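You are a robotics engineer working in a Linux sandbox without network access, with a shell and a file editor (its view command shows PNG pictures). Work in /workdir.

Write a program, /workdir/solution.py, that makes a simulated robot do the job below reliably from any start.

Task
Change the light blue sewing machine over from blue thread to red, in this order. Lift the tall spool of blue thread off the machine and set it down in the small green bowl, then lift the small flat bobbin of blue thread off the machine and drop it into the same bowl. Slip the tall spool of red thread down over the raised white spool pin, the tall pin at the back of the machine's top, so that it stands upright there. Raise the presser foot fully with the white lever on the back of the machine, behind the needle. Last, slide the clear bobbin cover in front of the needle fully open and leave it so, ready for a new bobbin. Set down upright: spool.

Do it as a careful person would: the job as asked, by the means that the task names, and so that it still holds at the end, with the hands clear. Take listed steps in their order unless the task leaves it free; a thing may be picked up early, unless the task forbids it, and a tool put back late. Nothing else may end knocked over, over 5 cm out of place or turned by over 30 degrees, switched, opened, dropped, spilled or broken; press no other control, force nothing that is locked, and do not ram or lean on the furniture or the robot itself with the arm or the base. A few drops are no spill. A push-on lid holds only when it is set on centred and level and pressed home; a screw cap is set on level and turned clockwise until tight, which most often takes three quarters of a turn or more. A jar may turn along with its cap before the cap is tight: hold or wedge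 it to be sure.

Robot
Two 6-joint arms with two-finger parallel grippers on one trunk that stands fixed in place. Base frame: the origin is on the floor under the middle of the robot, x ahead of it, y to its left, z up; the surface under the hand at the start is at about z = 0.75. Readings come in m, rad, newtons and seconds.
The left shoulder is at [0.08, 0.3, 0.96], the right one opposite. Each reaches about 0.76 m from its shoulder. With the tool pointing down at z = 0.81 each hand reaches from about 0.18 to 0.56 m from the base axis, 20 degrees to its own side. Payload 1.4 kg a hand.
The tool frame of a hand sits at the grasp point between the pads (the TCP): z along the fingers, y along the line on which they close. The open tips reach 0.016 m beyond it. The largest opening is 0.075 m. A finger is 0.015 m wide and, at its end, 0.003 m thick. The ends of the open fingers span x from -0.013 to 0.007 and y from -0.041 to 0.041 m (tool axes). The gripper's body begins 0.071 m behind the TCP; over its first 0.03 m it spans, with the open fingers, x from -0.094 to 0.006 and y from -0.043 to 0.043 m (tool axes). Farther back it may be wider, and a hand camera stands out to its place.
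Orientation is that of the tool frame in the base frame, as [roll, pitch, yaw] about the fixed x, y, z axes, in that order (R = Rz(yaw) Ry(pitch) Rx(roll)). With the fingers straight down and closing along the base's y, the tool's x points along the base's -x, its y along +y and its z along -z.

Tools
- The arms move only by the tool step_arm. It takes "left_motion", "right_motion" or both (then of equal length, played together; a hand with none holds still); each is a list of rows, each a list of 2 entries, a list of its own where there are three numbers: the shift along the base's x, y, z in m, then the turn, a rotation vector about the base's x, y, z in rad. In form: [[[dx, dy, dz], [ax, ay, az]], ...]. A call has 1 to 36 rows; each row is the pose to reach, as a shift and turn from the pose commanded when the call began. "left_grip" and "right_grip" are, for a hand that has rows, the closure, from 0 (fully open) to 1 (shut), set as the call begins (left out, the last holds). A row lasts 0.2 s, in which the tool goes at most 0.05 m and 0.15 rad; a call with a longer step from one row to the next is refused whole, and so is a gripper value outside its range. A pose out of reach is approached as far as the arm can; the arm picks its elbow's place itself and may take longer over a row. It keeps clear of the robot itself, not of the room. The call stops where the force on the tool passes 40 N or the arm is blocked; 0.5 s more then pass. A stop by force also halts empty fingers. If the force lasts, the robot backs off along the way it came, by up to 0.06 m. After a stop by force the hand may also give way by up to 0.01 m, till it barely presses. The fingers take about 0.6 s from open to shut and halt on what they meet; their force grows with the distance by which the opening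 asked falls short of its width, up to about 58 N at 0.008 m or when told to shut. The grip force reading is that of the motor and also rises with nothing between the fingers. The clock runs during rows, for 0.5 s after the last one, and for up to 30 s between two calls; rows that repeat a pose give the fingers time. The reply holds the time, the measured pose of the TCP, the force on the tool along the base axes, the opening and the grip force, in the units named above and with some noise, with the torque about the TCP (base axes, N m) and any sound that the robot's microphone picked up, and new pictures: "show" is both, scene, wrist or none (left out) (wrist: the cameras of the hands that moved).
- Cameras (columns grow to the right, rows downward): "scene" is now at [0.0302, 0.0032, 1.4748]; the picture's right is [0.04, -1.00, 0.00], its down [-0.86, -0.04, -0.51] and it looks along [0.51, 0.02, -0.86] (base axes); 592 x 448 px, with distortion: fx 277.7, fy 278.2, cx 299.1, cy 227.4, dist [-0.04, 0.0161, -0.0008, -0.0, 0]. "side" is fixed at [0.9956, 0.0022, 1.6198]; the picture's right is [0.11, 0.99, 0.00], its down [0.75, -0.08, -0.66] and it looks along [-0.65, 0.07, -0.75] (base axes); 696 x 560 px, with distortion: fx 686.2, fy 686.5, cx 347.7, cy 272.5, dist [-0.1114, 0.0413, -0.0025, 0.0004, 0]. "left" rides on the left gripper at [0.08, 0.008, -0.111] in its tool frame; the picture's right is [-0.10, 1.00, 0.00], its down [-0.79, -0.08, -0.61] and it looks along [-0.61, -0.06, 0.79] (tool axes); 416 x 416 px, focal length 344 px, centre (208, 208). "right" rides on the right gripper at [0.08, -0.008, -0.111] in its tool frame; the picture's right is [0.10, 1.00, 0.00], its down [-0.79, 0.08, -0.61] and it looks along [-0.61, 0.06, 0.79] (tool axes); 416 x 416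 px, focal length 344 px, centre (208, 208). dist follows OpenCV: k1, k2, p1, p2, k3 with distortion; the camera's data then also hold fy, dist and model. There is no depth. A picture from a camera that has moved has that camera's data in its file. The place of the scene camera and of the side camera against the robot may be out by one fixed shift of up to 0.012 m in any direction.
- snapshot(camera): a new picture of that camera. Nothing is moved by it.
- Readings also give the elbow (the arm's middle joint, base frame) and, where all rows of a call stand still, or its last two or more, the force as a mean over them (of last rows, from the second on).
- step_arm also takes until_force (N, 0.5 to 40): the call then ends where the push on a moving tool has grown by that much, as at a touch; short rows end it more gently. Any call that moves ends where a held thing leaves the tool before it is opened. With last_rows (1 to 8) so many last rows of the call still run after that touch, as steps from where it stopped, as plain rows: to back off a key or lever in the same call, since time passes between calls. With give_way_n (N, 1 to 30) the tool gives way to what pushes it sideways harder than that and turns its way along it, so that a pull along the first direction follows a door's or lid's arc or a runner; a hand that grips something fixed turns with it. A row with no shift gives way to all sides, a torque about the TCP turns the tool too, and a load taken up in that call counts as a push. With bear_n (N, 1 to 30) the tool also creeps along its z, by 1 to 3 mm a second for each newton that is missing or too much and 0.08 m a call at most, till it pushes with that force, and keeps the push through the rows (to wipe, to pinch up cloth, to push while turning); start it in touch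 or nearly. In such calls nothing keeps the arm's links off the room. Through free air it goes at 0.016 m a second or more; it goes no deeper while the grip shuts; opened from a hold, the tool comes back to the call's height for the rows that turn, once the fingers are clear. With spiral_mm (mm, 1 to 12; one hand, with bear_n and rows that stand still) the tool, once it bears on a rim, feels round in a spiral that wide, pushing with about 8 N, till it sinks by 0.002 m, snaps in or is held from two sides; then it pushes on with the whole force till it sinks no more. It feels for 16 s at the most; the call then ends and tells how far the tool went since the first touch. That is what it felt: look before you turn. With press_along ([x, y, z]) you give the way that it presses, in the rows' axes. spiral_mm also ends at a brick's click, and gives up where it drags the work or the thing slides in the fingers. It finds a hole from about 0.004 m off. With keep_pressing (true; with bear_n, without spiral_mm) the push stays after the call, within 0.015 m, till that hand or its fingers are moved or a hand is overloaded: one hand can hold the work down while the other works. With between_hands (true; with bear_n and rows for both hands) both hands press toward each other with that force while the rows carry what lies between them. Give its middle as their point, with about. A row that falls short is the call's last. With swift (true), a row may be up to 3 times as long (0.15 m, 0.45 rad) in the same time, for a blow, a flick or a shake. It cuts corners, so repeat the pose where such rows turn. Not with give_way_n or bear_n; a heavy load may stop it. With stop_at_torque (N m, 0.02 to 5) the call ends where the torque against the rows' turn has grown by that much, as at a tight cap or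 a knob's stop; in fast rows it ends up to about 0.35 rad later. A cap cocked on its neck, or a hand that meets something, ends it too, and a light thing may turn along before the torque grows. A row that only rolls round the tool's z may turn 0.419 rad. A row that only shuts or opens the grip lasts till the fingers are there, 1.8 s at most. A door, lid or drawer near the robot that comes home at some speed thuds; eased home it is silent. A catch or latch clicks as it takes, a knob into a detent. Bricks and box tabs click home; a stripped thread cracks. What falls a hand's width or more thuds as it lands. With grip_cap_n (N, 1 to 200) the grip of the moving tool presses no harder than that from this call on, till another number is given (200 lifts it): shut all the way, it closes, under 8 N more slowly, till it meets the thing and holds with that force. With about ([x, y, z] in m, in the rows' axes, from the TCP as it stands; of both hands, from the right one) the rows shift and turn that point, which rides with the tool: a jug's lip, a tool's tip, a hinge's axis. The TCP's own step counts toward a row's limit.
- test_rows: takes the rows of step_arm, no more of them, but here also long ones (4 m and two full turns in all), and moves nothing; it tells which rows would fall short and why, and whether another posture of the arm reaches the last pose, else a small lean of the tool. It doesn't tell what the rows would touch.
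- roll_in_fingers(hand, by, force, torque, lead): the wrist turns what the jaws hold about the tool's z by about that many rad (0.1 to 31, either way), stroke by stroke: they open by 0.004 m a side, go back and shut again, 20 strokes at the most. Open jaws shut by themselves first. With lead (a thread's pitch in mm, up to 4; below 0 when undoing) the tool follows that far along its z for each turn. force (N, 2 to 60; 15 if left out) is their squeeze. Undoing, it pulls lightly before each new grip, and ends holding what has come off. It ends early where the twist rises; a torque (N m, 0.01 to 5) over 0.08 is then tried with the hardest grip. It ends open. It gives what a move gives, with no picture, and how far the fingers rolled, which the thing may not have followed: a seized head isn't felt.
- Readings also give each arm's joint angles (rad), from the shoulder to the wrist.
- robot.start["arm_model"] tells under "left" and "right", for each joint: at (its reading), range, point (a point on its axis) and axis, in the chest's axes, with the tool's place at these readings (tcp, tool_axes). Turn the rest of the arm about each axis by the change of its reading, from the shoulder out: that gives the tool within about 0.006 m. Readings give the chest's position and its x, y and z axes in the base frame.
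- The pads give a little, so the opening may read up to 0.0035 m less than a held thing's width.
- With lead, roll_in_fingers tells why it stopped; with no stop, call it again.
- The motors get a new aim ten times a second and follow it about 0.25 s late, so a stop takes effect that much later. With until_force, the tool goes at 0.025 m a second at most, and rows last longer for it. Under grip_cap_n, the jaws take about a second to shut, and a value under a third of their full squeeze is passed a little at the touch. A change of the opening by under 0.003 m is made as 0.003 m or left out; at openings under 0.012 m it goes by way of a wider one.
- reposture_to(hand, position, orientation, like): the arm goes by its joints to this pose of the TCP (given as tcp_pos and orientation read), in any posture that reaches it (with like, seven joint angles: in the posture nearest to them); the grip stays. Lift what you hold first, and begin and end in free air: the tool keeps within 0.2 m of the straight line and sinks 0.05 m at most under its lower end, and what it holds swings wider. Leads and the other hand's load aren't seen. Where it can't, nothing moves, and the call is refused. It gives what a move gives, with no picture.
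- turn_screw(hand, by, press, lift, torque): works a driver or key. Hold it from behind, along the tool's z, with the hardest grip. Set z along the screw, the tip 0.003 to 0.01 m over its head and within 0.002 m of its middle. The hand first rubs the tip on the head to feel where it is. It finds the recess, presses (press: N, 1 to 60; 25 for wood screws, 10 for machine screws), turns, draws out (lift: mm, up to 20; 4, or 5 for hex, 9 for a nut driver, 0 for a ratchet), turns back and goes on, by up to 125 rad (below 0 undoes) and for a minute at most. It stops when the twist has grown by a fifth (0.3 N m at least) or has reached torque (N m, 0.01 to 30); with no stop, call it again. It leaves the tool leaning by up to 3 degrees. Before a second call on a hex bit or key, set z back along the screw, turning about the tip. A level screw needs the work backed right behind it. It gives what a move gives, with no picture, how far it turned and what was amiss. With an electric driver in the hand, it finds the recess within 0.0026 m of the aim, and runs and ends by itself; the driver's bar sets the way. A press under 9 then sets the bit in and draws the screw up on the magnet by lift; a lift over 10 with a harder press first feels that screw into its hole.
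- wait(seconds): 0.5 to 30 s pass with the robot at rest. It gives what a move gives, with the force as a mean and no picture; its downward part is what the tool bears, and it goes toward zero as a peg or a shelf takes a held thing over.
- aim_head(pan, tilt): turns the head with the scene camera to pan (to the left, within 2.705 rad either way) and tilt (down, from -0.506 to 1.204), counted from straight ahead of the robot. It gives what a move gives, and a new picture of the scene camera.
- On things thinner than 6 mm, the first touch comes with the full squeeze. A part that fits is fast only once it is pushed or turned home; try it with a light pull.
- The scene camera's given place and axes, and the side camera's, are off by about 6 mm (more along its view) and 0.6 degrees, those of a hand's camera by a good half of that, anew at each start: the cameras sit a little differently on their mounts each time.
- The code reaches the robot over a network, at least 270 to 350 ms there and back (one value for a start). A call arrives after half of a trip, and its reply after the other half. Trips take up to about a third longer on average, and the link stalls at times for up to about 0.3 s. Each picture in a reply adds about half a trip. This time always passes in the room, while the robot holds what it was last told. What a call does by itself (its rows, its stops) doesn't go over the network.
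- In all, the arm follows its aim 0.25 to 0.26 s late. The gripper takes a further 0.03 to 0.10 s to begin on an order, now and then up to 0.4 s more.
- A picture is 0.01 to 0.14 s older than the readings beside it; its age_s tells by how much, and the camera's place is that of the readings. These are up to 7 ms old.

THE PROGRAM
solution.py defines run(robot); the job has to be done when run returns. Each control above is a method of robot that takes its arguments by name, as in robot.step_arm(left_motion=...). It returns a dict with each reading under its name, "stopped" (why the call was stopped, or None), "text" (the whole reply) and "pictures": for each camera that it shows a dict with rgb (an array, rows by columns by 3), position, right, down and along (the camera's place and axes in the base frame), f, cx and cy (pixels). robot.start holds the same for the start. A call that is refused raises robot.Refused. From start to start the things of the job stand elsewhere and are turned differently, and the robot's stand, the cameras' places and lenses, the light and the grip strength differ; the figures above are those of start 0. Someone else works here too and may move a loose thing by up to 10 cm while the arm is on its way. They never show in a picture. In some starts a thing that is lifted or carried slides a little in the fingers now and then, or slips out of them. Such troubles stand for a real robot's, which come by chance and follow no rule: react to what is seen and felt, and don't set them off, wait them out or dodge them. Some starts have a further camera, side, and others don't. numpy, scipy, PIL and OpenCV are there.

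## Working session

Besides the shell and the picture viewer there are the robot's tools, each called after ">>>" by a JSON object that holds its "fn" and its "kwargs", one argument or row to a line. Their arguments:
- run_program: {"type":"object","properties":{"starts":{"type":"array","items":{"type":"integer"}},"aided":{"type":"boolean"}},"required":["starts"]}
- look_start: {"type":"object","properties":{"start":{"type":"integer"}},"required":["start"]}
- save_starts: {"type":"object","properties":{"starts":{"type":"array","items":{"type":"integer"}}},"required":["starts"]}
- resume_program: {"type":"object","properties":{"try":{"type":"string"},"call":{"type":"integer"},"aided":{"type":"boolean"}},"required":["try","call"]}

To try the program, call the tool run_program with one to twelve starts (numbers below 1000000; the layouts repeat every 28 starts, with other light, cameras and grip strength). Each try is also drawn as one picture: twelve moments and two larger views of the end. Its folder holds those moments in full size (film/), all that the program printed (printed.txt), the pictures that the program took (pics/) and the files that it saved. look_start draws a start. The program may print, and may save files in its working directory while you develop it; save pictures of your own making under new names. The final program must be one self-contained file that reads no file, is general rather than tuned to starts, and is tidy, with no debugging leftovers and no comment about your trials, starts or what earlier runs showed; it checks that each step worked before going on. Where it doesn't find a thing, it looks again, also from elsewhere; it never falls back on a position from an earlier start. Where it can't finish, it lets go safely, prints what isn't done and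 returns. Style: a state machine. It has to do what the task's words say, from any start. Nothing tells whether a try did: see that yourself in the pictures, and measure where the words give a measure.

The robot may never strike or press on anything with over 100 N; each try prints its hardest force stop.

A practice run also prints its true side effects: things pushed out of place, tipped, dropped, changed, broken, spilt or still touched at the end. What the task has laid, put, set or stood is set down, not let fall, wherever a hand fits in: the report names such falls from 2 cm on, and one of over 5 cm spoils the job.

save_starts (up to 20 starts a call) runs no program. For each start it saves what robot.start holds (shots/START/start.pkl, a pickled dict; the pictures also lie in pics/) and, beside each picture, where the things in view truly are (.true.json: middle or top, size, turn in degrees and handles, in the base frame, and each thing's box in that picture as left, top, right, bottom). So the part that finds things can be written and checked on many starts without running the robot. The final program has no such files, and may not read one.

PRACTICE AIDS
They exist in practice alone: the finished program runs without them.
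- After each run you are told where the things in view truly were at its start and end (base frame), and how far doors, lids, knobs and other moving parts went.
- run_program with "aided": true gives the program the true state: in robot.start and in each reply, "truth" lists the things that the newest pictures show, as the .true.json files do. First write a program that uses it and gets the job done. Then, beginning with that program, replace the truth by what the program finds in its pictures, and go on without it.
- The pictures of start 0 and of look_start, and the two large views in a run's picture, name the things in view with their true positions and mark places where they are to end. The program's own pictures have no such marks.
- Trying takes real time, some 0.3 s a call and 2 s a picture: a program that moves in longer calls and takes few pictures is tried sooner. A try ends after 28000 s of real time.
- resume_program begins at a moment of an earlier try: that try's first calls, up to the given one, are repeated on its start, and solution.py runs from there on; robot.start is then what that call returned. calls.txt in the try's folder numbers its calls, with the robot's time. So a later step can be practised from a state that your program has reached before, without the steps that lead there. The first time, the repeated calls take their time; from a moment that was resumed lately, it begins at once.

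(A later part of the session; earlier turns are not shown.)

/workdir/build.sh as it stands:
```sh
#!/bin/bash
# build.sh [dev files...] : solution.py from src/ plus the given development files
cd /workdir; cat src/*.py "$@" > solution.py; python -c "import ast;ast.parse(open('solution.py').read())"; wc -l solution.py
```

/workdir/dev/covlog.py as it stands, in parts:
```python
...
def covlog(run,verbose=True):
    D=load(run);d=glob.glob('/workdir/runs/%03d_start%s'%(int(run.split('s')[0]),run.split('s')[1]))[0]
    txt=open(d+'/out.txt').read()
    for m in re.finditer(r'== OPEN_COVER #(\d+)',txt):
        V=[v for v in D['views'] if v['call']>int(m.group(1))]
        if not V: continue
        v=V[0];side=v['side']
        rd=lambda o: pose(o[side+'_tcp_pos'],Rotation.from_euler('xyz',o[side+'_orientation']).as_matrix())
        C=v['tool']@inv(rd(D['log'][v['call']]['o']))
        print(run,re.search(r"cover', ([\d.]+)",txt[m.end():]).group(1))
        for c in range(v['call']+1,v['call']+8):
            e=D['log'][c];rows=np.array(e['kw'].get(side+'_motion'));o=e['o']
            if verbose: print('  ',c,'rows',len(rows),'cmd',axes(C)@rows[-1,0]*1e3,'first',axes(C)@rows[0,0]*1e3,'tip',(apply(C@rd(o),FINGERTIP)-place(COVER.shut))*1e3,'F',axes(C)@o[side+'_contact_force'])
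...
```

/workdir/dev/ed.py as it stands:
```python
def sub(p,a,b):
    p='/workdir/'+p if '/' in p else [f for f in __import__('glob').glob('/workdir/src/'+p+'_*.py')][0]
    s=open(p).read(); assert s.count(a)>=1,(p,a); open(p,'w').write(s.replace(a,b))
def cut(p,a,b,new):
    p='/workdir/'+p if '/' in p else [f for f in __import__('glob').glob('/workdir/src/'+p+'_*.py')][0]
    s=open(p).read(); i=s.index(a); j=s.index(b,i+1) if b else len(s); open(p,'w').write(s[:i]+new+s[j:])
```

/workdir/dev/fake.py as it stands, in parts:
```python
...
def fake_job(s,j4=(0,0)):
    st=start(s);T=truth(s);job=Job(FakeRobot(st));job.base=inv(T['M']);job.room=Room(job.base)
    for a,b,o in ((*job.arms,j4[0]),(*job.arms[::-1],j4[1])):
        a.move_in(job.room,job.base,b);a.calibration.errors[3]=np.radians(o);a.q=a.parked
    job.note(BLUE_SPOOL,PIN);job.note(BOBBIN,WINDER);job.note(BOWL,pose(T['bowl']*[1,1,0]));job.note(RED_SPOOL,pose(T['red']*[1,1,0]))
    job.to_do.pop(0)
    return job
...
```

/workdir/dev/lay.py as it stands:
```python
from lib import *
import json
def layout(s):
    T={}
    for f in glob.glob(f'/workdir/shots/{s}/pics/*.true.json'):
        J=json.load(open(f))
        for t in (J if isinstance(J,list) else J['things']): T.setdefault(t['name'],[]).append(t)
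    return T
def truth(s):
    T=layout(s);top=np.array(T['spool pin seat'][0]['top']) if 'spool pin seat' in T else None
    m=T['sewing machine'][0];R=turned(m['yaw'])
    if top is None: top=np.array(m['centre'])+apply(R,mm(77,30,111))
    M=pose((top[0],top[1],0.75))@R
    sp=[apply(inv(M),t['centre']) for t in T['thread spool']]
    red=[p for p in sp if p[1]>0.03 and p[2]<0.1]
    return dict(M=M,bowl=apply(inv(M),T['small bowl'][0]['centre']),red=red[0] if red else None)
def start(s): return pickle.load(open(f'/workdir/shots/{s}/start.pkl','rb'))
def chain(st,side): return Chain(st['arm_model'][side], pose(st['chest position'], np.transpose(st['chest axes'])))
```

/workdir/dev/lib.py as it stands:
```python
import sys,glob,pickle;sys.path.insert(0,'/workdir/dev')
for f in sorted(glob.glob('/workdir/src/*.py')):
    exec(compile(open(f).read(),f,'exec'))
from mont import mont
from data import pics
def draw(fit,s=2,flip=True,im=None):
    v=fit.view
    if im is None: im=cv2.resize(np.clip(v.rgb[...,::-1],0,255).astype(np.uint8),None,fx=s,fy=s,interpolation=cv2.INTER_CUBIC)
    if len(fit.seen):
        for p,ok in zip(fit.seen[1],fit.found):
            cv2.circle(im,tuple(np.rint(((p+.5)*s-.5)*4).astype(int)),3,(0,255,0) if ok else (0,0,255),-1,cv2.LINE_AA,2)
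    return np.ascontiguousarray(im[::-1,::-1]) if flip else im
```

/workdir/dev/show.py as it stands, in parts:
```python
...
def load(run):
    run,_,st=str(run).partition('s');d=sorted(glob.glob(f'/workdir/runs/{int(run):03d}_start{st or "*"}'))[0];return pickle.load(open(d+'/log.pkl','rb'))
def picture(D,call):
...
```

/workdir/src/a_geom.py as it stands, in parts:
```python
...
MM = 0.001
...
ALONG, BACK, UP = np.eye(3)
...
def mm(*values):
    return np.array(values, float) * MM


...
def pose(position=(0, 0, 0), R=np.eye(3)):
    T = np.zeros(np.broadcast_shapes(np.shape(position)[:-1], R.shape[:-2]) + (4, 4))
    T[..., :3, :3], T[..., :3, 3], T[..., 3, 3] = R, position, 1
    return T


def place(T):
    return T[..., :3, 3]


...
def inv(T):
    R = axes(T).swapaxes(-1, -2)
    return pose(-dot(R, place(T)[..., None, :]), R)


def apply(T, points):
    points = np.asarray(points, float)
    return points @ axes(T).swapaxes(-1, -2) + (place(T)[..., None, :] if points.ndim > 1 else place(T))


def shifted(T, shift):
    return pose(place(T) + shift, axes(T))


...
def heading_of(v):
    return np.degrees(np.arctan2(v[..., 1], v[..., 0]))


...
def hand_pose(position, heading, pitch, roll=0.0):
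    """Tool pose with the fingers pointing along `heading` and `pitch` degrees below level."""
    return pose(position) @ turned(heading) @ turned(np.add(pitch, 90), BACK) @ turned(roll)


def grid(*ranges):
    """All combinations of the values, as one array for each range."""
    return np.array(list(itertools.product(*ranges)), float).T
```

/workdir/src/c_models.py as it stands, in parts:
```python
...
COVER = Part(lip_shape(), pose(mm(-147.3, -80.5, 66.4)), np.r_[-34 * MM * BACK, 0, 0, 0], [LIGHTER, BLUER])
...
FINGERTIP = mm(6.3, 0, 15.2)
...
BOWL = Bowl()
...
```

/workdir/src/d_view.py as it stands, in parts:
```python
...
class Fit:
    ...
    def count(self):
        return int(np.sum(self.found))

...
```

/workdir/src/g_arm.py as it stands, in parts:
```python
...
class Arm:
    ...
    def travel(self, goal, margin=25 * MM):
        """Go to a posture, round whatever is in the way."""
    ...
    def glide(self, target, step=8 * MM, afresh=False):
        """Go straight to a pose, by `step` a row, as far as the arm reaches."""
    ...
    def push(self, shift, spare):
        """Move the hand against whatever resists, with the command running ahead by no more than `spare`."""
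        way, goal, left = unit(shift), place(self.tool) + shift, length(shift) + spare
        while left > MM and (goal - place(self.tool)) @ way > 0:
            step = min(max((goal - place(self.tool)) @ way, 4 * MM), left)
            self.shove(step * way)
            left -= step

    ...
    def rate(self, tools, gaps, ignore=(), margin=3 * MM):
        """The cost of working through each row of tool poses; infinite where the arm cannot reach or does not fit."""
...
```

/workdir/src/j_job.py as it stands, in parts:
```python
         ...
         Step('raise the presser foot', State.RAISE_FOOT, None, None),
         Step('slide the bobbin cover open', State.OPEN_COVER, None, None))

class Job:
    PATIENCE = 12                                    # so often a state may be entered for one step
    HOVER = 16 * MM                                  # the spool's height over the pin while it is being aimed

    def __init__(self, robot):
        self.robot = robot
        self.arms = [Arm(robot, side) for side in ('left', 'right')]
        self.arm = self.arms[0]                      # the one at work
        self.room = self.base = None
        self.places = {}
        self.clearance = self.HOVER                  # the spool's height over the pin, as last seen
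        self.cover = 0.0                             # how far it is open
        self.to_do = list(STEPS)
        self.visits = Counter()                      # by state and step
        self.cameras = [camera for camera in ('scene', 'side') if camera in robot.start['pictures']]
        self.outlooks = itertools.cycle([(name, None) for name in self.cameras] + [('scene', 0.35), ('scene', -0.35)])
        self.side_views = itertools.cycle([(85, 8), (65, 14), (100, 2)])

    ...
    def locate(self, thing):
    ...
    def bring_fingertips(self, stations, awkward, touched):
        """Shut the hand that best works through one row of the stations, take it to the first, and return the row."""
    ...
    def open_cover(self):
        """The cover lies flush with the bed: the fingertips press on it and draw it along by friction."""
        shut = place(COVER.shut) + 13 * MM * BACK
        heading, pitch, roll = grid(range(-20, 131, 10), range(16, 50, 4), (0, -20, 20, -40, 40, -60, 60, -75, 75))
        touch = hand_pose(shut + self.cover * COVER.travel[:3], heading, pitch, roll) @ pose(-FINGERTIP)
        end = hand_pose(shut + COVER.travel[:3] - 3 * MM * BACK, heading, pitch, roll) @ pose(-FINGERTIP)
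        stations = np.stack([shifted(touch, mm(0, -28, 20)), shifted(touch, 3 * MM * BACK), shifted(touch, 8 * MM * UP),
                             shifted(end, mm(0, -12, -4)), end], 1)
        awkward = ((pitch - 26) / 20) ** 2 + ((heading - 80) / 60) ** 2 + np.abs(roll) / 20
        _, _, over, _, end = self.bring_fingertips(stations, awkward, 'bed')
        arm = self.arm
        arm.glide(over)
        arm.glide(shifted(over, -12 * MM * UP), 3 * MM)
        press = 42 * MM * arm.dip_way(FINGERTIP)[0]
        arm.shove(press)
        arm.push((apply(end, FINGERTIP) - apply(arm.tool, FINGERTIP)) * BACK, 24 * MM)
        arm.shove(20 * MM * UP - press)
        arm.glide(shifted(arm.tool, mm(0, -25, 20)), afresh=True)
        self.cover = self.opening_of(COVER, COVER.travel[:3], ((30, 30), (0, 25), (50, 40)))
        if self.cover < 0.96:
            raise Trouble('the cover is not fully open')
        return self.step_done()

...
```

```bash
cd /workdir/dev; cat > /tmp/t.py <<'EOF'
from fake import *
for s in (0,1,6,4,14,20):
    job=fake_job(s)
    for n in ('blue spool','blue bobbin','red spool'): job.room.solids.pop(n,None)
    shut = place(COVER.shut) + 13 * MM * BACK
    heading, pitch, roll = grid(range(-20, 131, 10), range(16, 50, 4), (0, -20, 20, -40, 40, -60, 60, -75, 75))
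    touch = hand_pose(shut, heading, pitch, roll) @ pose(-FINGERTIP)
    end = hand_pose(shut + COVER.travel[:3] - 3 * MM * BACK, heading, pitch, roll) @ pose(-FINGERTIP)
    stations = np.stack([shifted(touch, mm(0, -28, 20)), shifted(touch, 3 * MM * BACK), shifted(touch, 8 * MM * UP), shifted(end, mm(0, -12, -4)), end], 1)
    awkward = ((pitch - 26) / 20) ** 2 + ((heading - 80) / 60) ** 2 + np.abs(roll) / 20
    print('layout',s,place(job.places[BOWL])*1e3)
    rows=[]
    for arm in job.arms:
        c=arm.rate(stations,[0],['bed'],6*MM)
        low=apply(end@arm.camera,grid((-12.5,12.5),(-12.5,12.5),(-25,0)).T*MM)[...,2].min(-1)*1e3
        for k in np.flatnonzero(np.isfinite(c)): rows.append((c[k]+awkward[k],arm.side[0],heading[k],pitch[k],roll[k],c[k],low[k]))
    rows.sort()
    for lim in (0,25,32,40):
        print('  low>%d:'%lim,' | '.join('%.1f %s h%.0f p%.0f r%.0f c%.1f z%.0f'%r for r in [r for r in rows if r[-1]>lim][:4]))
EOF
python < /tmp/t.py
```

```text
layout 0 [-284. -217.    0.]
  low>0: 1.7 r h80 p20 r0 c1.6 z20 | 1.7 r h90 p20 r0 c1.6 z20 | 1.9 r h70 p20 r0 c1.8 z20 | 2.0 r h90 p24 r0 c1.9 z31
  low>25: 2.0 r h90 p24 r0 c1.9 z31 | 2.1 r h80 p24 r0 c2.1 z31 | 2.5 r h70 p24 r0 c2.5 z31 | 3.0 r h90 p24 r-20 c1.9 z36
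  low>32: 3.0 r h90 p24 r-20 c1.9 z36 | 3.0 r h90 p24 r20 c1.9 z33 | 3.0 r h100 p24 r-20 c1.9 z36 | 3.1 r h80 p24 r20 c2.0 z33
  low>40: 3.2 r h80 p28 r0 c3.2 z43 | 3.4 r h80 p28 r20 c2.4 z44 | 3.5 r h90 p24 r-40 c1.5 z50 | 3.8 r h90 p28 r-20 c2.7 z47
layout 1 [-351. -103.    0.]
  low>0: 1.9 r h80 p20 r0 c1.8 z19 | 2.0 r h90 p20 r0 c1.9 z19 | 2.0 r h70 p20 r0 c1.9 z19 | 2.1 r h90 p24 r0 c2.0 z30
  low>25: 2.1 r h90 p24 r0 c2.0 z30 | 2.2 r h80 p24 r0 c2.2 z30 | 2.7 r h70 p24 r0 c2.6 z30 | 2.8 r h70 p24 r20 c1.8 z31
  low>32: 3.2 r h80 p24 r-20 c2.2 z34 | 3.2 r h60 p24 r40 c1.1 z41 | 3.3 r h70 p24 r40 c1.2 z41 | 3.3 r h60 p28 r40 c1.2 z52
  low>40: 3.2 r h60 p24 r40 c1.1 z41 | 3.3 r h70 p24 r40 c1.2 z41 | 3.3 r h60 p28 r40 c1.2 z52 | 3.3 r h80 p28 r0 c3.3 z41
layout 6 [-244. -169.    0.]
  low>0: 2.3 r h80 p24 r0 c2.3 z24 | 2.4 r h90 p24 r0 c2.3 z24 | 3.1 r h70 p20 r-20 c1.9 z17 | 3.1 r h90 p24 r20 c2.1 z25
  low>25: 3.1 r h90 p24 r20 c2.1 z25 | 3.4 r h80 p28 r0 c3.3 z36 | 3.4 r h80 p24 r-20 c2.4 z29 | 3.6 r h70 p24 r-20 c2.6 z29
  low>32: 3.4 r h80 p28 r0 c3.3 z36 | 4.1 r h70 p20 r-40 c2.0 z34 | 4.2 r h50 p32 r40 c1.9 z60 | 4.3 r h70 p32 r40 c2.1 z60
  low>40: 4.2 r h50 p32 r40 c1.9 z60 | 4.3 r h70 p32 r40 c2.1 z60 | 4.3 r h60 p28 r60 c1.2 z67 | 4.3 r h80 p28 r60 c1.3 z67
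layout 4 [-316.8 -154.1    0. ]
  low>0: 6.1 l h20 p20 r60 c2.0 z62 | 6.2 l h10 p20 r60 c1.8 z62 | 6.3 r h40 p20 r-75 c2.0 z84 | 6.3 l h20 p24 r60 c2.3 z70
  low>25: 6.1 l h20 p20 r60 c2.0 z62 | 6.2 l h10 p20 r60 c1.8 z62 | 6.3 r h40 p20 r-75 c2.0 z84 | 6.3 l h20 p24 r60 c2.3 z70
  low>32: 6.1 l h20 p20 r60 c2.0 z62 | 6.2 l h10 p20 r60 c1.8 z62 | 6.3 r h40 p20 r-75 c2.0 z84 | 6.3 l h20 p24 r60 c2.3 z70
  low>40: 6.1 l h20 p20 r60 c2.0 z62 | 6.2 l h10 p20 r60 c1.8 z62 | 6.3 r h40 p20 r-75 c2.0 z84 | 6.3 l h20 p24 r60 c2.3 z70
layout 14 [-317. -102.    0.]
  low>0: 1.8 r h80 p20 r0 c1.7 z21 | 1.8 r h90 p20 r0 c1.7 z21 | 1.9 r h70 p20 r0 c1.8 z21 | 2.1 r h90 p24 r0 c2.0 z32
  low>25: 2.1 r h90 p24 r0 c2.0 z32 | 2.2 r h80 p24 r0 c2.2 z32 | 2.6 r h70 p24 r0 c2.6 z32 | 2.8 r h70 p24 r20 c1.7 z32
  low>32: 2.8 r h70 p24 r20 c1.7 z32 | 2.8 r h60 p24 r20 c1.7 z32 | 2.9 r h80 p24 r20 c1.9 z32 | 3.1 r h90 p24 r-20 c2.0 z36
  low>40: 3.2 r h70 p24 r40 c1.2 z41 | 3.3 r h60 p28 r40 c1.2 z52 | 3.3 r h80 p28 r0 c3.3 z43 | 3.4 r h80 p24 r40 c1.3 z41
layout 20 [-363. -194.    0.]
  low>0: 1.8 r h90 p20 r0 c1.7 z21 | 1.9 r h80 p20 r0 c1.8 z21 | 2.0 r h70 p20 r0 c1.9 z21 | 2.1 r h90 p24 r0 c2.0 z32
  low>25: 2.1 r h90 p24 r0 c2.0 z32 | 2.2 r h80 p24 r0 c2.2 z32 | 2.7 r h70 p24 r0 c2.6 z32 | 2.8 r h70 p24 r20 c1.8 z32
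  low>32: 2.1 r h90 p24 r0 c2.0 z32 | 2.2 r h80 p24 r0 c2.2 z32 | 2.7 r h70 p24 r0 c2.6 z32 | 2.8 r h70 p24 r20 c1.8 z32
  low>40: 3.3 r h60 p24 r40 c1.1 z41 | 3.3 r h70 p24 r40 c1.2 z41 | 3.3 r h60 p28 r40 c1.2 z53 | 3.3 r h80 p28 r0 c3.3 z44
```

```bash
cd /workdir/dev; cat ed.py; cat > /tmp/t.py <<'EOF'
from ed import *
cut('j','        shut = place(COVER.shut) + 13 * MM * BACK','        arm = self.arm\n        arm.glide(over)','''        def tip_at(point, sag=0):
            return hand_pose(point, heading, pitch - sag, roll) @ pose(-FINGERTIP)
        heading, pitch, roll = grid(range(-20, 131, 10), range(16, 50, 4), (0, -20, 20, -40, 40, -60, 60, -75, 75))
        start = place(COVER.shut) + 13 * MM * BACK + self.cover * COVER.travel[:3]
        end = place(COVER.shut) + 10 * MM * BACK + COVER.travel[:3]
        stations = np.stack([tip_at(start + mm(0, -28, 20)), tip_at(start + 8 * MM * UP), tip_at(start + 3 * MM * BACK),
                             tip_at(start, self.SAG), tip_at(end + mm(0, -12, -4), self.SAG)], 1)
        camera_low = np.maximum(42 * MM - place(stations[:, -1] @ self.arm.camera)[:, 2], 0) / (8 * MM)
        awkward = ((pitch - 26) / 20) ** 2 + ((heading - 80) / 60) ** 2 + np.abs(roll) / 20 + camera_low ** 2
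        over = self.bring_fingertips(stations, awkward, 'bed')[1]
''')
sub('j','arm.push((apply(end, FINGERTIP) - apply(arm.tool, FINGERTIP)) * BACK','arm.push((end - apply(arm.tool, FINGERTIP)) * BACK')
sub('j','''while it is being aimed
''','''while it is being aimed
    SAG = 9                                          # by so many degrees the wrist yields when the fingertips press
''')
EOF
python < /tmp/t.py; grep -n "def open_cover" -A28 ../src/j_job.py
cat > /tmp/t.py <<'EOF'
from fake import *
class Stop(Exception): pass
def bf(self,stations,awkward,touched):
    cost=np.array([arm.rate(stations,[0],[touched],6*MM) for arm in self.arms]);tot=cost+awkward
    heading, pitch, roll = grid(range(-20, 131, 10), range(16, 50, 4), (0, -20, 20, -40, 40, -60, 60, -75, 75))
    out=[]
    for n in np.argsort(tot.ravel())[:2]:
        side,k=np.unravel_index(n,tot.shape)
        low=apply(stations[k,-1]@self.arms[side].camera,grid((-12.5,12.5),(-12.5,12.5),(-25,0)).T*MM)[...,2].min(-1)*1e3
        out.append('%.1f %s h%.0f p%.0f r%.0f c%.1f z%.0f'%(tot[side,k],'lr'[side],heading[k],pitch[k],roll[k],cost[side,k],low))
    raise Stop(' | '.join(out)+' n=%d'%np.isfinite(tot).sum())
Job.bring_fingertips=bf
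for s in range(28):
    job=fake_job(s,((s%3-1)*4,)*2)
    for n in ('blue spool','blue bobbin','red spool'): job.room.solids.pop(n,None)
    try: job.open_cover()
    except Stop as e: print(s,(place(job.places[BOWL])*1e3)[:2],e)
EOF
python < /tmp/t.py
```

```text
def sub(p,a,b):
    p='/workdir/'+p if '/' in p else [f for f in __import__('glob').glob('/workdir/src/'+p+'_*.py')][0]
    s=open(p).read(); assert s.count(a)>=1,(p,a); open(p,'w').write(s.replace(a,b))
def cut(p,a,b,new):
    p='/workdir/'+p if '/' in p else [f for f in __import__('glob').glob('/workdir/src/'+p+'_*.py')][0]
    s=open(p).read(); i=s.index(a); j=s.index(b,i+1) if b else len(s); open(p,'w').write(s[:i]+new+s[j:])
437:    def open_cover(self):
438-        """The cover lies flush with the bed: the fingertips press on it and draw it along by friction."""
439-        def tip_at(point, sag=0):
440-            return hand_pose(point, heading, pitch - sag, roll) @ pose(-FINGERTIP)
441-        heading, pitch, roll = grid(range(-20, 131, 10), range(16, 50, 4), (0, -20, 20, -40, 40, -60, 60, -75, 75))
442-        start = place(COVER.shut) + 13 * MM * BACK + self.cover * COVER.travel[:3]
443-        end = place(COVER.shut) + 10 * MM * BACK + COVER.travel[:3]
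444-        stations = np.stack([tip_at(start + mm(0, -28, 20)), tip_at(start + 8 * MM * UP), tip_at(start + 3 * MM * BACK),
445-                             tip_at(start, self.SAG), tip_at(end + mm(0, -12, -4), self.SAG)], 1)
446-        camera_low = np.maximum(42 * MM - place(stations[:, -1] @ self.arm.camera)[:, 2], 0) / (8 * MM)
447-        awkward = ((pitch - 26) / 20) ** 2 + ((heading - 80) / 60) ** 2 + np.abs(roll) / 20 + camera_low ** 2
448-        over = self.bring_fingertips(stations, awkward, 'bed')[1]
449-        arm = self.arm
450-        arm.glide(over)
451-        arm.glide(shifted(over, -12 * MM * UP), 3 * MM)
452-        press = 42 * MM * arm.dip_way(FINGERTIP)[0]
453-        arm.shove(press)
454-        arm.push((end - apply(arm.tool, FINGERTIP)) * BACK, 24 * MM)
455-        arm.shove(20 * MM * UP - press)
456-        arm.glide(shifted(arm.tool, mm(0, -25, 20)), afresh=True)
457-        self.cover = self.opening_of(COVER, COVER.travel[:3], ((30, 30), (0, 25), (50, 40)))
458-        if self.cover < 0.96:
459-            raise Trouble('the cover is not fully open')
460-        return self.step_done()
461-
462-    def recover(self):
463-        arm = self.arm
464-        if self.room and arm.calibration and arm.is_cramped():
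465-            arm.glide(shifted(arm.tool, 45 * MM * UP) if arm.load else before(arm.tool), 5 * MM, afresh=True)
0 [-284. -217.] 3.5 r h80 p28 r20 c2.5 z14 | 3.7 r h80 p28 r0 c3.3 z13 n=139
1 [-351. -103.] 3.4 r h60 p28 r40 c1.2 z23 | 3.5 r h70 p28 r40 c1.5 z23 n=132
2 [-363.  -23.] 3.4 r h60 p28 r40 c1.2 z23 | 3.5 r h50 p28 r40 c1.2 z23 n=138
3 [-360. -107.] 3.4 r h60 p28 r40 c1.3 z24 | 3.6 r h70 p28 r40 c1.5 z24 n=114
4 [-316.8 -154.1] 7.3 l h10 p24 r60 c2.9 z46 | 7.7 l h20 p28 r75 c3.0 z73 n=10
5 [-350.   23.] 3.4 r h50 p28 r40 c1.2 z23 | 3.4 r h60 p28 r40 c1.3 z23 n=125
6 [-244. -169.] 4.7 r h60 p36 r60 c1.3 z61 | 5.0 r h50 p36 r60 c1.5 z61 n=61
7 [-328. -182.] 3.7 r h80 p28 r40 c1.7 z26 | 3.7 r h70 p28 r20 c2.4 z17 n=139
8 [-344.  -70.] 3.4 r h60 p28 r40 c1.2 z20 | 3.5 r h50 p28 r40 c1.2 z20 n=122
9 [-318. -145.] 3.6 r h70 p28 r20 c2.5 z12 | 3.8 r h80 p28 r20 c2.7 z12 n=103
10 [-315. -156.] 3.6 r h70 p28 r20 c2.5 z14 | 3.8 r h80 p28 r40 c1.8 z24 n=103
11 [-362. -126.] 3.4 r h60 p28 r40 c1.3 z23 | 3.6 r h70 p28 r40 c1.5 z23 n=111
12 [-310. -218.] 3.6 r h70 p28 r20 c2.4 z14 | 3.8 r h80 p28 r20 c2.6 z14 n=144
13 [-262. -172.] 4.1 r h80 p28 r0 c3.4 z10 | 4.3 r h80 p24 r-40 c2.1 z21 n=88
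14 [-317. -102.] 3.4 r h70 p28 r40 c1.4 z24 | 3.5 r h70 p28 r20 c2.4 z14 n=135
15 [-360.  -41.] 3.4 r h60 p28 r40 c1.2 z26 | 3.4 r h50 p28 r40 c1.1 z26 n=151
16 [-313.  -29.] 3.4 r h50 p28 r40 c1.2 z20 | 3.4 r h60 p28 r40 c1.3 z20 n=115
17 [-313.   -8.] 3.3 r h60 p28 r40 c1.2 z20 | 3.4 r h70 p28 r40 c1.4 z20 n=146
18 [-338. -132.] 3.5 r h70 p28 r40 c1.5 z23 | 3.6 r h70 p28 r20 c2.5 z14 n=128
19 [-342.  -75.] 3.3 r h60 p28 r40 c1.2 z21 | 3.4 r h50 p28 r40 c1.1 z21 n=155
20 [-363. -194.] 3.4 r h60 p28 r40 c1.2 z23 | 3.5 r h70 p28 r40 c1.5 z23 n=134
21 [-332.  -31.] 3.4 r h50 p28 r40 c1.2 z23 | 3.4 r h60 p28 r40 c1.3 z23 n=123
22 [-337.  -38.] 3.4 r h60 p28 r40 c1.3 z19 | 3.5 r h50 p28 r40 c1.2 z19 n=138
23 [-323.  -38.] 3.4 r h60 p28 r40 c1.2 z21 | 3.4 r h50 p28 r40 c1.1 z21 n=126
24 [-309.   17.] 3.3 r h60 p28 r40 c1.2 z21 | 3.4 r h50 p28 r40 c1.1 z21 n=171
25 [-288. -163.] 3.8 r h80 p28 r20 c2.8 z13 | 4.4 r h80 p28 r0 c3.6 z11 n=76
26 [-334.  -45.] 3.4 r h50 p28 r40 c1.2 z21 | 3.4 r h60 p28 r40 c1.3 z21 n=116
27 [-337.  -44.] 3.3 r h60 p28 r40 c1.2 z23 | 3.3 r h50 p28 r40 c1.1 z23 n=152
```

```bash
cd /workdir; sed -i 's/np.maximum(42 \* MM - place(stations/np.maximum(48 * MM - place(stations/' src/j_job.py
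cat > dev/cover.py <<'EOF'

# only the cover
STEPS = (STEPS[0], STEPS[5])
_oc = Job.open_cover
def _o(s):
    if BOWL not in s.places: s.locate(BOWL)
    return _oc(s)
Job.open_cover = _o
EOF
cat > dev/camlow.py <<'EOF'
from show import *
import re
np.set_printoptions(linewidth=220, suppress=True, precision=1)
for d in sorted(glob.glob('/workdir/runs/%03d_start*'%int(sys.argv[1]))):
    D=pickle.load(open(d+'/log.pkl','rb'))
    txt=open(d+'/out.txt').read()
    txt=txt[txt.index('== OPEN_COVER'):]
    a=int(re.search(r'#(\d+) gap 0',txt)[1])
    V=[v for v in D['views'] if v['call']>a][0];s=V['side']
    def reading(o): return pose(o[s+'_tcp_pos'],Rotation.from_euler('xyz',o[s+'_orientation']).as_matrix())
    R0=reading(D['log'][V['call']]['o'])
    off=inv(D['base']@R0)@V['tool']
    out=[];tips=[];cov=[]
    for i in range(V['call']+1,V['call']+9):
        o=D['log'][i]['o']
        T=D['base']@reading(o)@off
        out.append(int(apply(T@V['mount'],grid((-12.5,12.5),(-12.5,12.5),(-25,0)).T*MM)[:,2].min()*1e3));tips.append(np.round(apply(T,FINGERTIP)*1e3).astype(int))
        cov+=[round(t['now']*1e3) for t in o.get('truth',[]) if t['name']=='bobbin cover' and 'now' in t]
    T=V['tool'];k=np.argmin(out)
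    print(d[-8:],s[0],'ok' if V['good'] else 'BAD',D['fits'][V['fit']]['count'],'h%.0f p%.0f'%(heading_of(T[:3,2]),-np.degrees(np.arcsin(T[2,2]))),'r%.0f'%np.degrees(np.arcsin(T[2,1])),'low',min(out),*tips[1:3],tips[k],cov,txt.count('== OPEN'))
EOF
./build.sh dev/hook.py dev/cover.py
```

```text
2081 solution.py
```

>>> {"fn": "run_program", "kwargs": {
  "starts": [672,673,676,677,678,681,685,686,688,692,697,699],
  "aided": true
}}

```text
start 672: the program ran to its end; ended at 131 s after 51 calls; force stops 0; side effects: none; picture: runs/041_start672/film.png
truly, at the start (base frame, m): thread spool middle [0.6, 0.117, 1.008], turned 0.0 degrees; small bowl middle [0.316, -0.1, 0.773], turned 160.0 degrees; wound bobbin middle [0.62, 0.094, 0.996], turned 0.0 degrees; thread spool middle [0.625, 0.23, 0.772], turned -126.0 degrees; spool pin seat top [0.6, 0.117, 0.986], turned 0.0 degrees; presser foot lever middle [0.451, 0.159, 0.885], turned to -0.0 degrees (shut 0.0, open 55.0); empty bobbin middle [0.495, -0.2, 0.756], turned 0.0 degrees; dotted cotton patch middle [0.552, -0.336, 0.751], its own corners [[0.489, -0.424, 0.751], [0.617, -0.418, 0.751], [0.612, -0.251, 0.751], [0.485, -0.258, 0.752]], 100% lying open; sewing machine middle [0.523, 0.087, 0.875], turned 0.0 degrees; wound bobbin middle [0.485, -0.08, 0.756], turned 0.0 degrees; button middle [0.55, -0.51, 0.752], turned 160.0 degrees; spool pin middle [0.6, 0.117, 1.01], slid to 0.032 (shut 0.0, open 0.032); stitch dial middle [0.524, 0.03, 0.947], turned to 40.0 degrees (shut 0.0, open 280.0); accessory drawer middle [0.565, 0.065, 0.767], slid to 0.0 (shut 0.0, open 0.06); winder spindle middle [0.62, 0.094, 0.995], turned to -0.0 degrees (shut 0.0, open 360.0); thread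 spool middle [0.675, -0.19, 0.772], turned 0.0 degrees
truly, at the end (base frame, m): thread spool middle [0.6, 0.117, 1.008], turned 0.0 degrees; small bowl middle [0.316, -0.1, 0.773], turned 160.0 degrees; wound bobbin middle [0.62, 0.094, 0.996], turned 0.0 degrees; thread spool middle [0.625, 0.23, 0.772], turned -126.0 degrees; spool pin seat top [0.6, 0.117, 0.986], turned 0.0 degrees; presser foot lever middle [0.451, 0.159, 0.885], turned to -0.0 degrees (shut 0.0, open 55.0); bobbin cover middle [0.453, 0.026, 0.816], slid to 0.0335 (shut 0.0, open 0.034); spool pin middle [0.6, 0.117, 1.01], slid to 0.032 (shut 0.0, open 0.032); sewing machine middle [0.523, 0.087, 0.875], turned 0.0 degrees; stitch dial middle [0.524, 0.03, 0.947], turned to 40.0 degrees (shut 0.0, open 280.0); empty bobbin middle [0.495, -0.2, 0.756], turned 0.0 degrees; winder spindle middle [0.62, 0.094, 0.995], turned to -0.0 degrees (shut 0.0, open 360.0); dotted cotton patch middle [0.552, -0.336, 0.751], its own corners [[0.489, -0.424, 0.751], [0.617, -0.418, 0.751], [0.612, -0.251, 0.751], [0.485, -0.258, 0.752]], 100% lying open; wound bobbin middle [0.485, -0.08, 0.756], turned 0.0 degrees
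truly, parts that move: presser foot lever turns from 0 (shut) to 55 (open) degrees: -0 at the start, -0 to -0 on the way, -0 at the end; spool pin slides from 0 (shut) to 32 (open) mm: 32 at the start, 32 to 32 on the way, 32 at the end; stitch dial turns from 0 (shut) to 280 (open) degrees: 40 at the start, 40 to 40 on the way, 40 at the end; accessory drawer slides from 0 (shut) to 60 (open) mm: 0 at the start, 0 to 0 on the way, 0 at the end; winder spindle turns from 0 (shut) to 360 (open) degrees: -0 at the start, -0 to -0 on the way, -0 at the end; handwheel turns from 0 (shut) to 360 (open) degrees: -0 at the start, -0 to -0 on the way, -0 at the end; power switch slides from 0 (shut) to 10 (open) mm: -0 at the start, -0 to -0 on the way, -0 at the end; bobbin cover slides from 0 (shut) to 34 (open) mm: 0 at the start, 0 to 34 on the way, 33.5 at the end

start 673: the program ran to its end; ended at 125 s after 51 calls; force stops 0; side effects: none; picture: runs/041_start673/film.png
truly, at the start (base frame, m): thread spool middle [0.65, -0.033, 1.008], turned 0.0 degrees; small bowl middle [0.299, -0.136, 0.773], turned -130.0 degrees; wound bobbin middle [0.67, -0.056, 0.996], turned 0.0 degrees; thread spool middle [0.673, 0.086, 0.772], turned -74.0 degrees; spool pin seat top [0.65, -0.033, 0.986], turned 0.0 degrees; presser foot lever middle [0.501, 0.009, 0.885], turned to -0.0 degrees (shut 0.0, open 55.0); bobbin cover middle [0.503, -0.091, 0.816], slid to 0.0 (shut 0.0, open 0.034); wound bobbin middle [0.535, -0.23, 0.756], turned 0.0 degrees; empty bobbin middle [0.545, -0.35, 0.756], turned 0.0 degrees; stitch dial middle [0.574, -0.12, 0.947], turned to 40.0 degrees (shut 0.0, open 280.0); presser foot middle [0.5, -0.038, 0.843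], slid to -0.0 (shut 0.0, open 0.008); dotted cotton patch middle [0.602, -0.486, 0.751], its own corners [[0.539, -0.574, 0.751], [0.667, -0.568, 0.751], [0.662, -0.401, 0.751], [0.535, -0.408, 0.752]], 100% lying open; sewing machine middle [0.573, -0.063, 0.875], turned 0.0 degrees; reverse lever middle [0.655, -0.113, 0.851], slid to -0.0 (shut 0.0, open 0.012); accessory drawer middle [0.615, -0.085, 0.767], slid to 0.0 (shut 0.0, open 0.06); thread spool middle [0.725, -0.34, 0.772], turned 0.0 degrees
truly, at the end (base frame, m): thread spool middle [0.65, -0.033, 1.008], turned 0.0 degrees; small bowl middle [0.299, -0.136, 0.773], turned -130.0 degrees; wound bobbin middle [0.67, -0.056, 0.996], turned 0.0 degrees; thread spool middle [0.673, 0.086, 0.772], turned -74.0 degrees; spool pin seat top [0.65, -0.033, 0.986], turned 0.0 degrees; presser foot lever middle [0.501, 0.009, 0.885], turned to -0.0 degrees (shut 0.0, open 55.0); bobbin cover middle [0.503, -0.125, 0.816], slid to 0.0337 (shut 0.0, open 0.034); tension dial middle [0.517, -0.105, 0.954], turned to 80.0 degrees (shut 0.0, open 160.0); stitch dial middle [0.574, -0.12, 0.947], turned to 40.0 degrees (shut 0.0, open 280.0); needle bar middle [0.502, -0.051, 0.873], slid to 0.0004 (shut 0.0, open 0.022); wound bobbin middle [0.535, -0.23, 0.756], turned 0.0 degrees; empty bobbin middle [0.545, -0.35, 0.756], turned 0.0 degrees; presser foot middle [0.5, -0.038, 0.843], slid to -0.0 (shut 0.0, open 0.008); sewing machine middle [0.573, -0.064, 0.875], turned 0.0 degrees
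truly, parts that move: presser foot lever turns from 0 (shut) to 55 (open) degrees: -0 at the start, -0 to -0 on the way, -0 at the end; bobbin cover slides from 0 (shut) to 34 (open) mm: 0 at the start, 0 to 34 on the way, 33.7 at the end; stitch dial turns from 0 (shut) to 280 (open) degrees: 40 at the start, 40 to 40 on the way, 40 at the end; presser foot slides from 0 (shut) to 8 (open) mm: -0 at the start, -0 to -0 on the way, -0 at the end; reverse lever slides from 0 (shut) to 12 (open) mm: -0 at the start, -0 to -0 on the way, -0 at the end; accessory drawer slides from 0 (shut) to 60 (open) mm: 0 at the start, 0 to 0 on the way, 0 at the end; handwheel turns from 0 (shut) to 360 (open) degrees: -0 at the start, -0 to -0 on the way, -0 at the end; power switch slides from 0 (shut) to 10 (open) mm: -0 at the start, -0 to -0 on the way, -0 at the end

start 676: the program ran to its end; ended at 128 s after 55 calls; force stops 0; side effects: none; picture: runs/041_start676/film.png
truly, at the start (base frame, m): thread spool middle [0.554, 0.436, 1.008], turned 45.0 degrees; small bowl middle [0.439, 0.103, 0.773], turned -45.0 degrees; wound bobbin middle [0.584, 0.434, 0.996], turned 45.0 degrees; thread spool middle [0.494, 0.574, 0.772], turned 68.0 degrees; spool pin seat top [0.554, 0.436, 0.986], turned 45.0 degrees; presser foot lever middle [0.419, 0.361, 0.885], turned to -0.0 degrees (shut 0.0, open 55.0); bobbin cover middle [0.491, 0.291, 0.816], slid to 0.0 (shut 0.0, open 0.034); presser foot middle [0.451, 0.327, 0.843], slid to -0.0 (shut 0.0, open 0.008); needle bar middle [0.462, 0.319, 0.873], slid to 0.0003 (shut 0.0, open 0.022); sewing machine middle [0.521, 0.36, 0.875], turned 45.0 degrees; stitch dial middle [0.561, 0.321,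 0.947], turned to 40.0 degrees (shut 0.0, open 280.0); accessory drawer middle [0.566, 0.375, 0.767], slid to 0.0 (shut 0.0, open 0.06); wound bobbin middle [0.612, 0.216, 0.756], turned 45.0 degrees; reverse lever middle [0.614, 0.384, 0.851], slid to -0.0 (shut 0.0, open 0.012); power switch middle [0.639, 0.44, 0.853], slid to -0.0 (shut 0.0, open 0.01); handwheel middle [0.624, 0.464, 0.94], turned to -0.0 degrees (shut 0.0, open 360.0)
truly, at the end (base frame, m): thread spool middle [0.554, 0.436, 1.008], turned 45.0 degrees; small bowl middle [0.439, 0.103, 0.773], turned -45.0 degrees; wound bobbin middle [0.584, 0.434, 0.996], turned 45.0 degrees; thread spool middle [0.494, 0.574, 0.772], turned 68.0 degrees; spool pin seat top [0.554, 0.436, 0.986], turned 45.0 degrees; presser foot lever middle [0.419, 0.361, 0.885], turned to -0.0 degrees (shut 0.0, open 55.0); bobbin cover middle [0.515, 0.267, 0.816], slid to 0.034 (shut 0.0, open 0.034); needle bar middle [0.462, 0.319, 0.873], slid to 0.0002 (shut 0.0, open 0.022); presser foot middle [0.451, 0.327, 0.843], slid to -0.0 (shut 0.0, open 0.008); stitch dial middle [0.561, 0.321, 0.947], turned to 40.0 degrees (shut 0.0, open 280.0); sewing machine middle [0.521, 0.36, 0.875], turned 45.0 degrees; handwheel middle [0.624, 0.464, 0.94], turned to -0.0 degrees (shut 0.0, open 360.0); reverse lever middle [0.614, 0.384, 0.851], slid to -0.0 (shut 0.0, open 0.012); accessory drawer middle [0.566, 0.375, 0.767], slid to 0.0 (shut 0.0, open 0.06); power switch middle [0.639, 0.44, 0.853], slid to -0.0 (shut 0.0, open 0.01)
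truly, parts that move: presser foot lever turns from 0 (shut) to 55 (open) degrees: -0 at the start, -0 to -0 on the way, -0 at the end; bobbin cover slides from 0 (shut) to 34 (open) mm: 0 at the start, 0 to 34 on the way, 34 at the end; presser foot slides from 0 (shut) to 8 (open) mm: -0 at the start, -0 to -0 on the way, -0 at the end; needle bar slides from 0 (shut) to 22 (open) mm: 0.3 at the start, 0.2 to 0.3 on the way, 0.2 at the end; stitch dial turns from 0 (shut) to 280 (open) degrees: 40 at the start, 40 to 40 on the way, 40 at the end; accessory drawer slides from 0 (shut) to 60 (open) mm: 0 at the start, 0 to 0 on the way, 0 at the end; reverse lever slides from 0 (shut) to 12 (open) mm: -0 at the start, -0 to -0 on the way, -0 at the end; power switch slides from 0 (shut) to 10 (open) mm: -0 at the start, -0 to -0 on the way, -0 at the end

start 677: the program ran to its end; ended at 125 s after 51 calls; force stops 0; side effects: none; picture: runs/041_start677/film.png
truly, at the start (base frame, m): thread spool middle [0.65, -0.083, 1.008], turned 0.0 degrees; small bowl middle [0.3, -0.06, 0.773], turned -71.0 degrees; wound bobbin middle [0.67, -0.106, 0.996], turned 0.0 degrees; thread spool middle [0.686, 0.023, 0.772], turned -77.0 degrees; spool pin seat top [0.65, -0.083, 0.986], turned 0.0 degrees; presser foot lever middle [0.501, -0.041, 0.885], turned to -0.0 degrees (shut 0.0, open 55.0); bobbin cover middle [0.503, -0.141, 0.816], slid to 0.0 (shut 0.0, open 0.034); wound bobbin middle [0.535, -0.28, 0.756], turned 0.0 degrees; stitch dial middle [0.574, -0.17, 0.947], turned to 40.0 degrees (shut 0.0, open 280.0); presser foot middle [0.5, -0.088, 0.843], slid to -0.0 (shut 0.0, open 0.008); sewing machine middle [0.573, -0.113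, 0.875], turned 0.0 degrees; dotted cotton patch middle [0.602, -0.536, 0.751], its own corners [[0.539, -0.624, 0.751], [0.667, -0.618, 0.751], [0.662, -0.451, 0.751], [0.535, -0.458, 0.752]], 100% lying open; winder spindle middle [0.67, -0.106, 0.995], turned to -0.0 degrees (shut 0.0, open 360.0); power switch middle [0.713, -0.141, 0.853], slid to -0.0 (shut 0.0, open 0.01); thread spool middle [0.725, -0.39, 0.772], turned 0.0 degrees; pedal plug middle [0.718, -0.135, 0.809], turned 90.0 degrees
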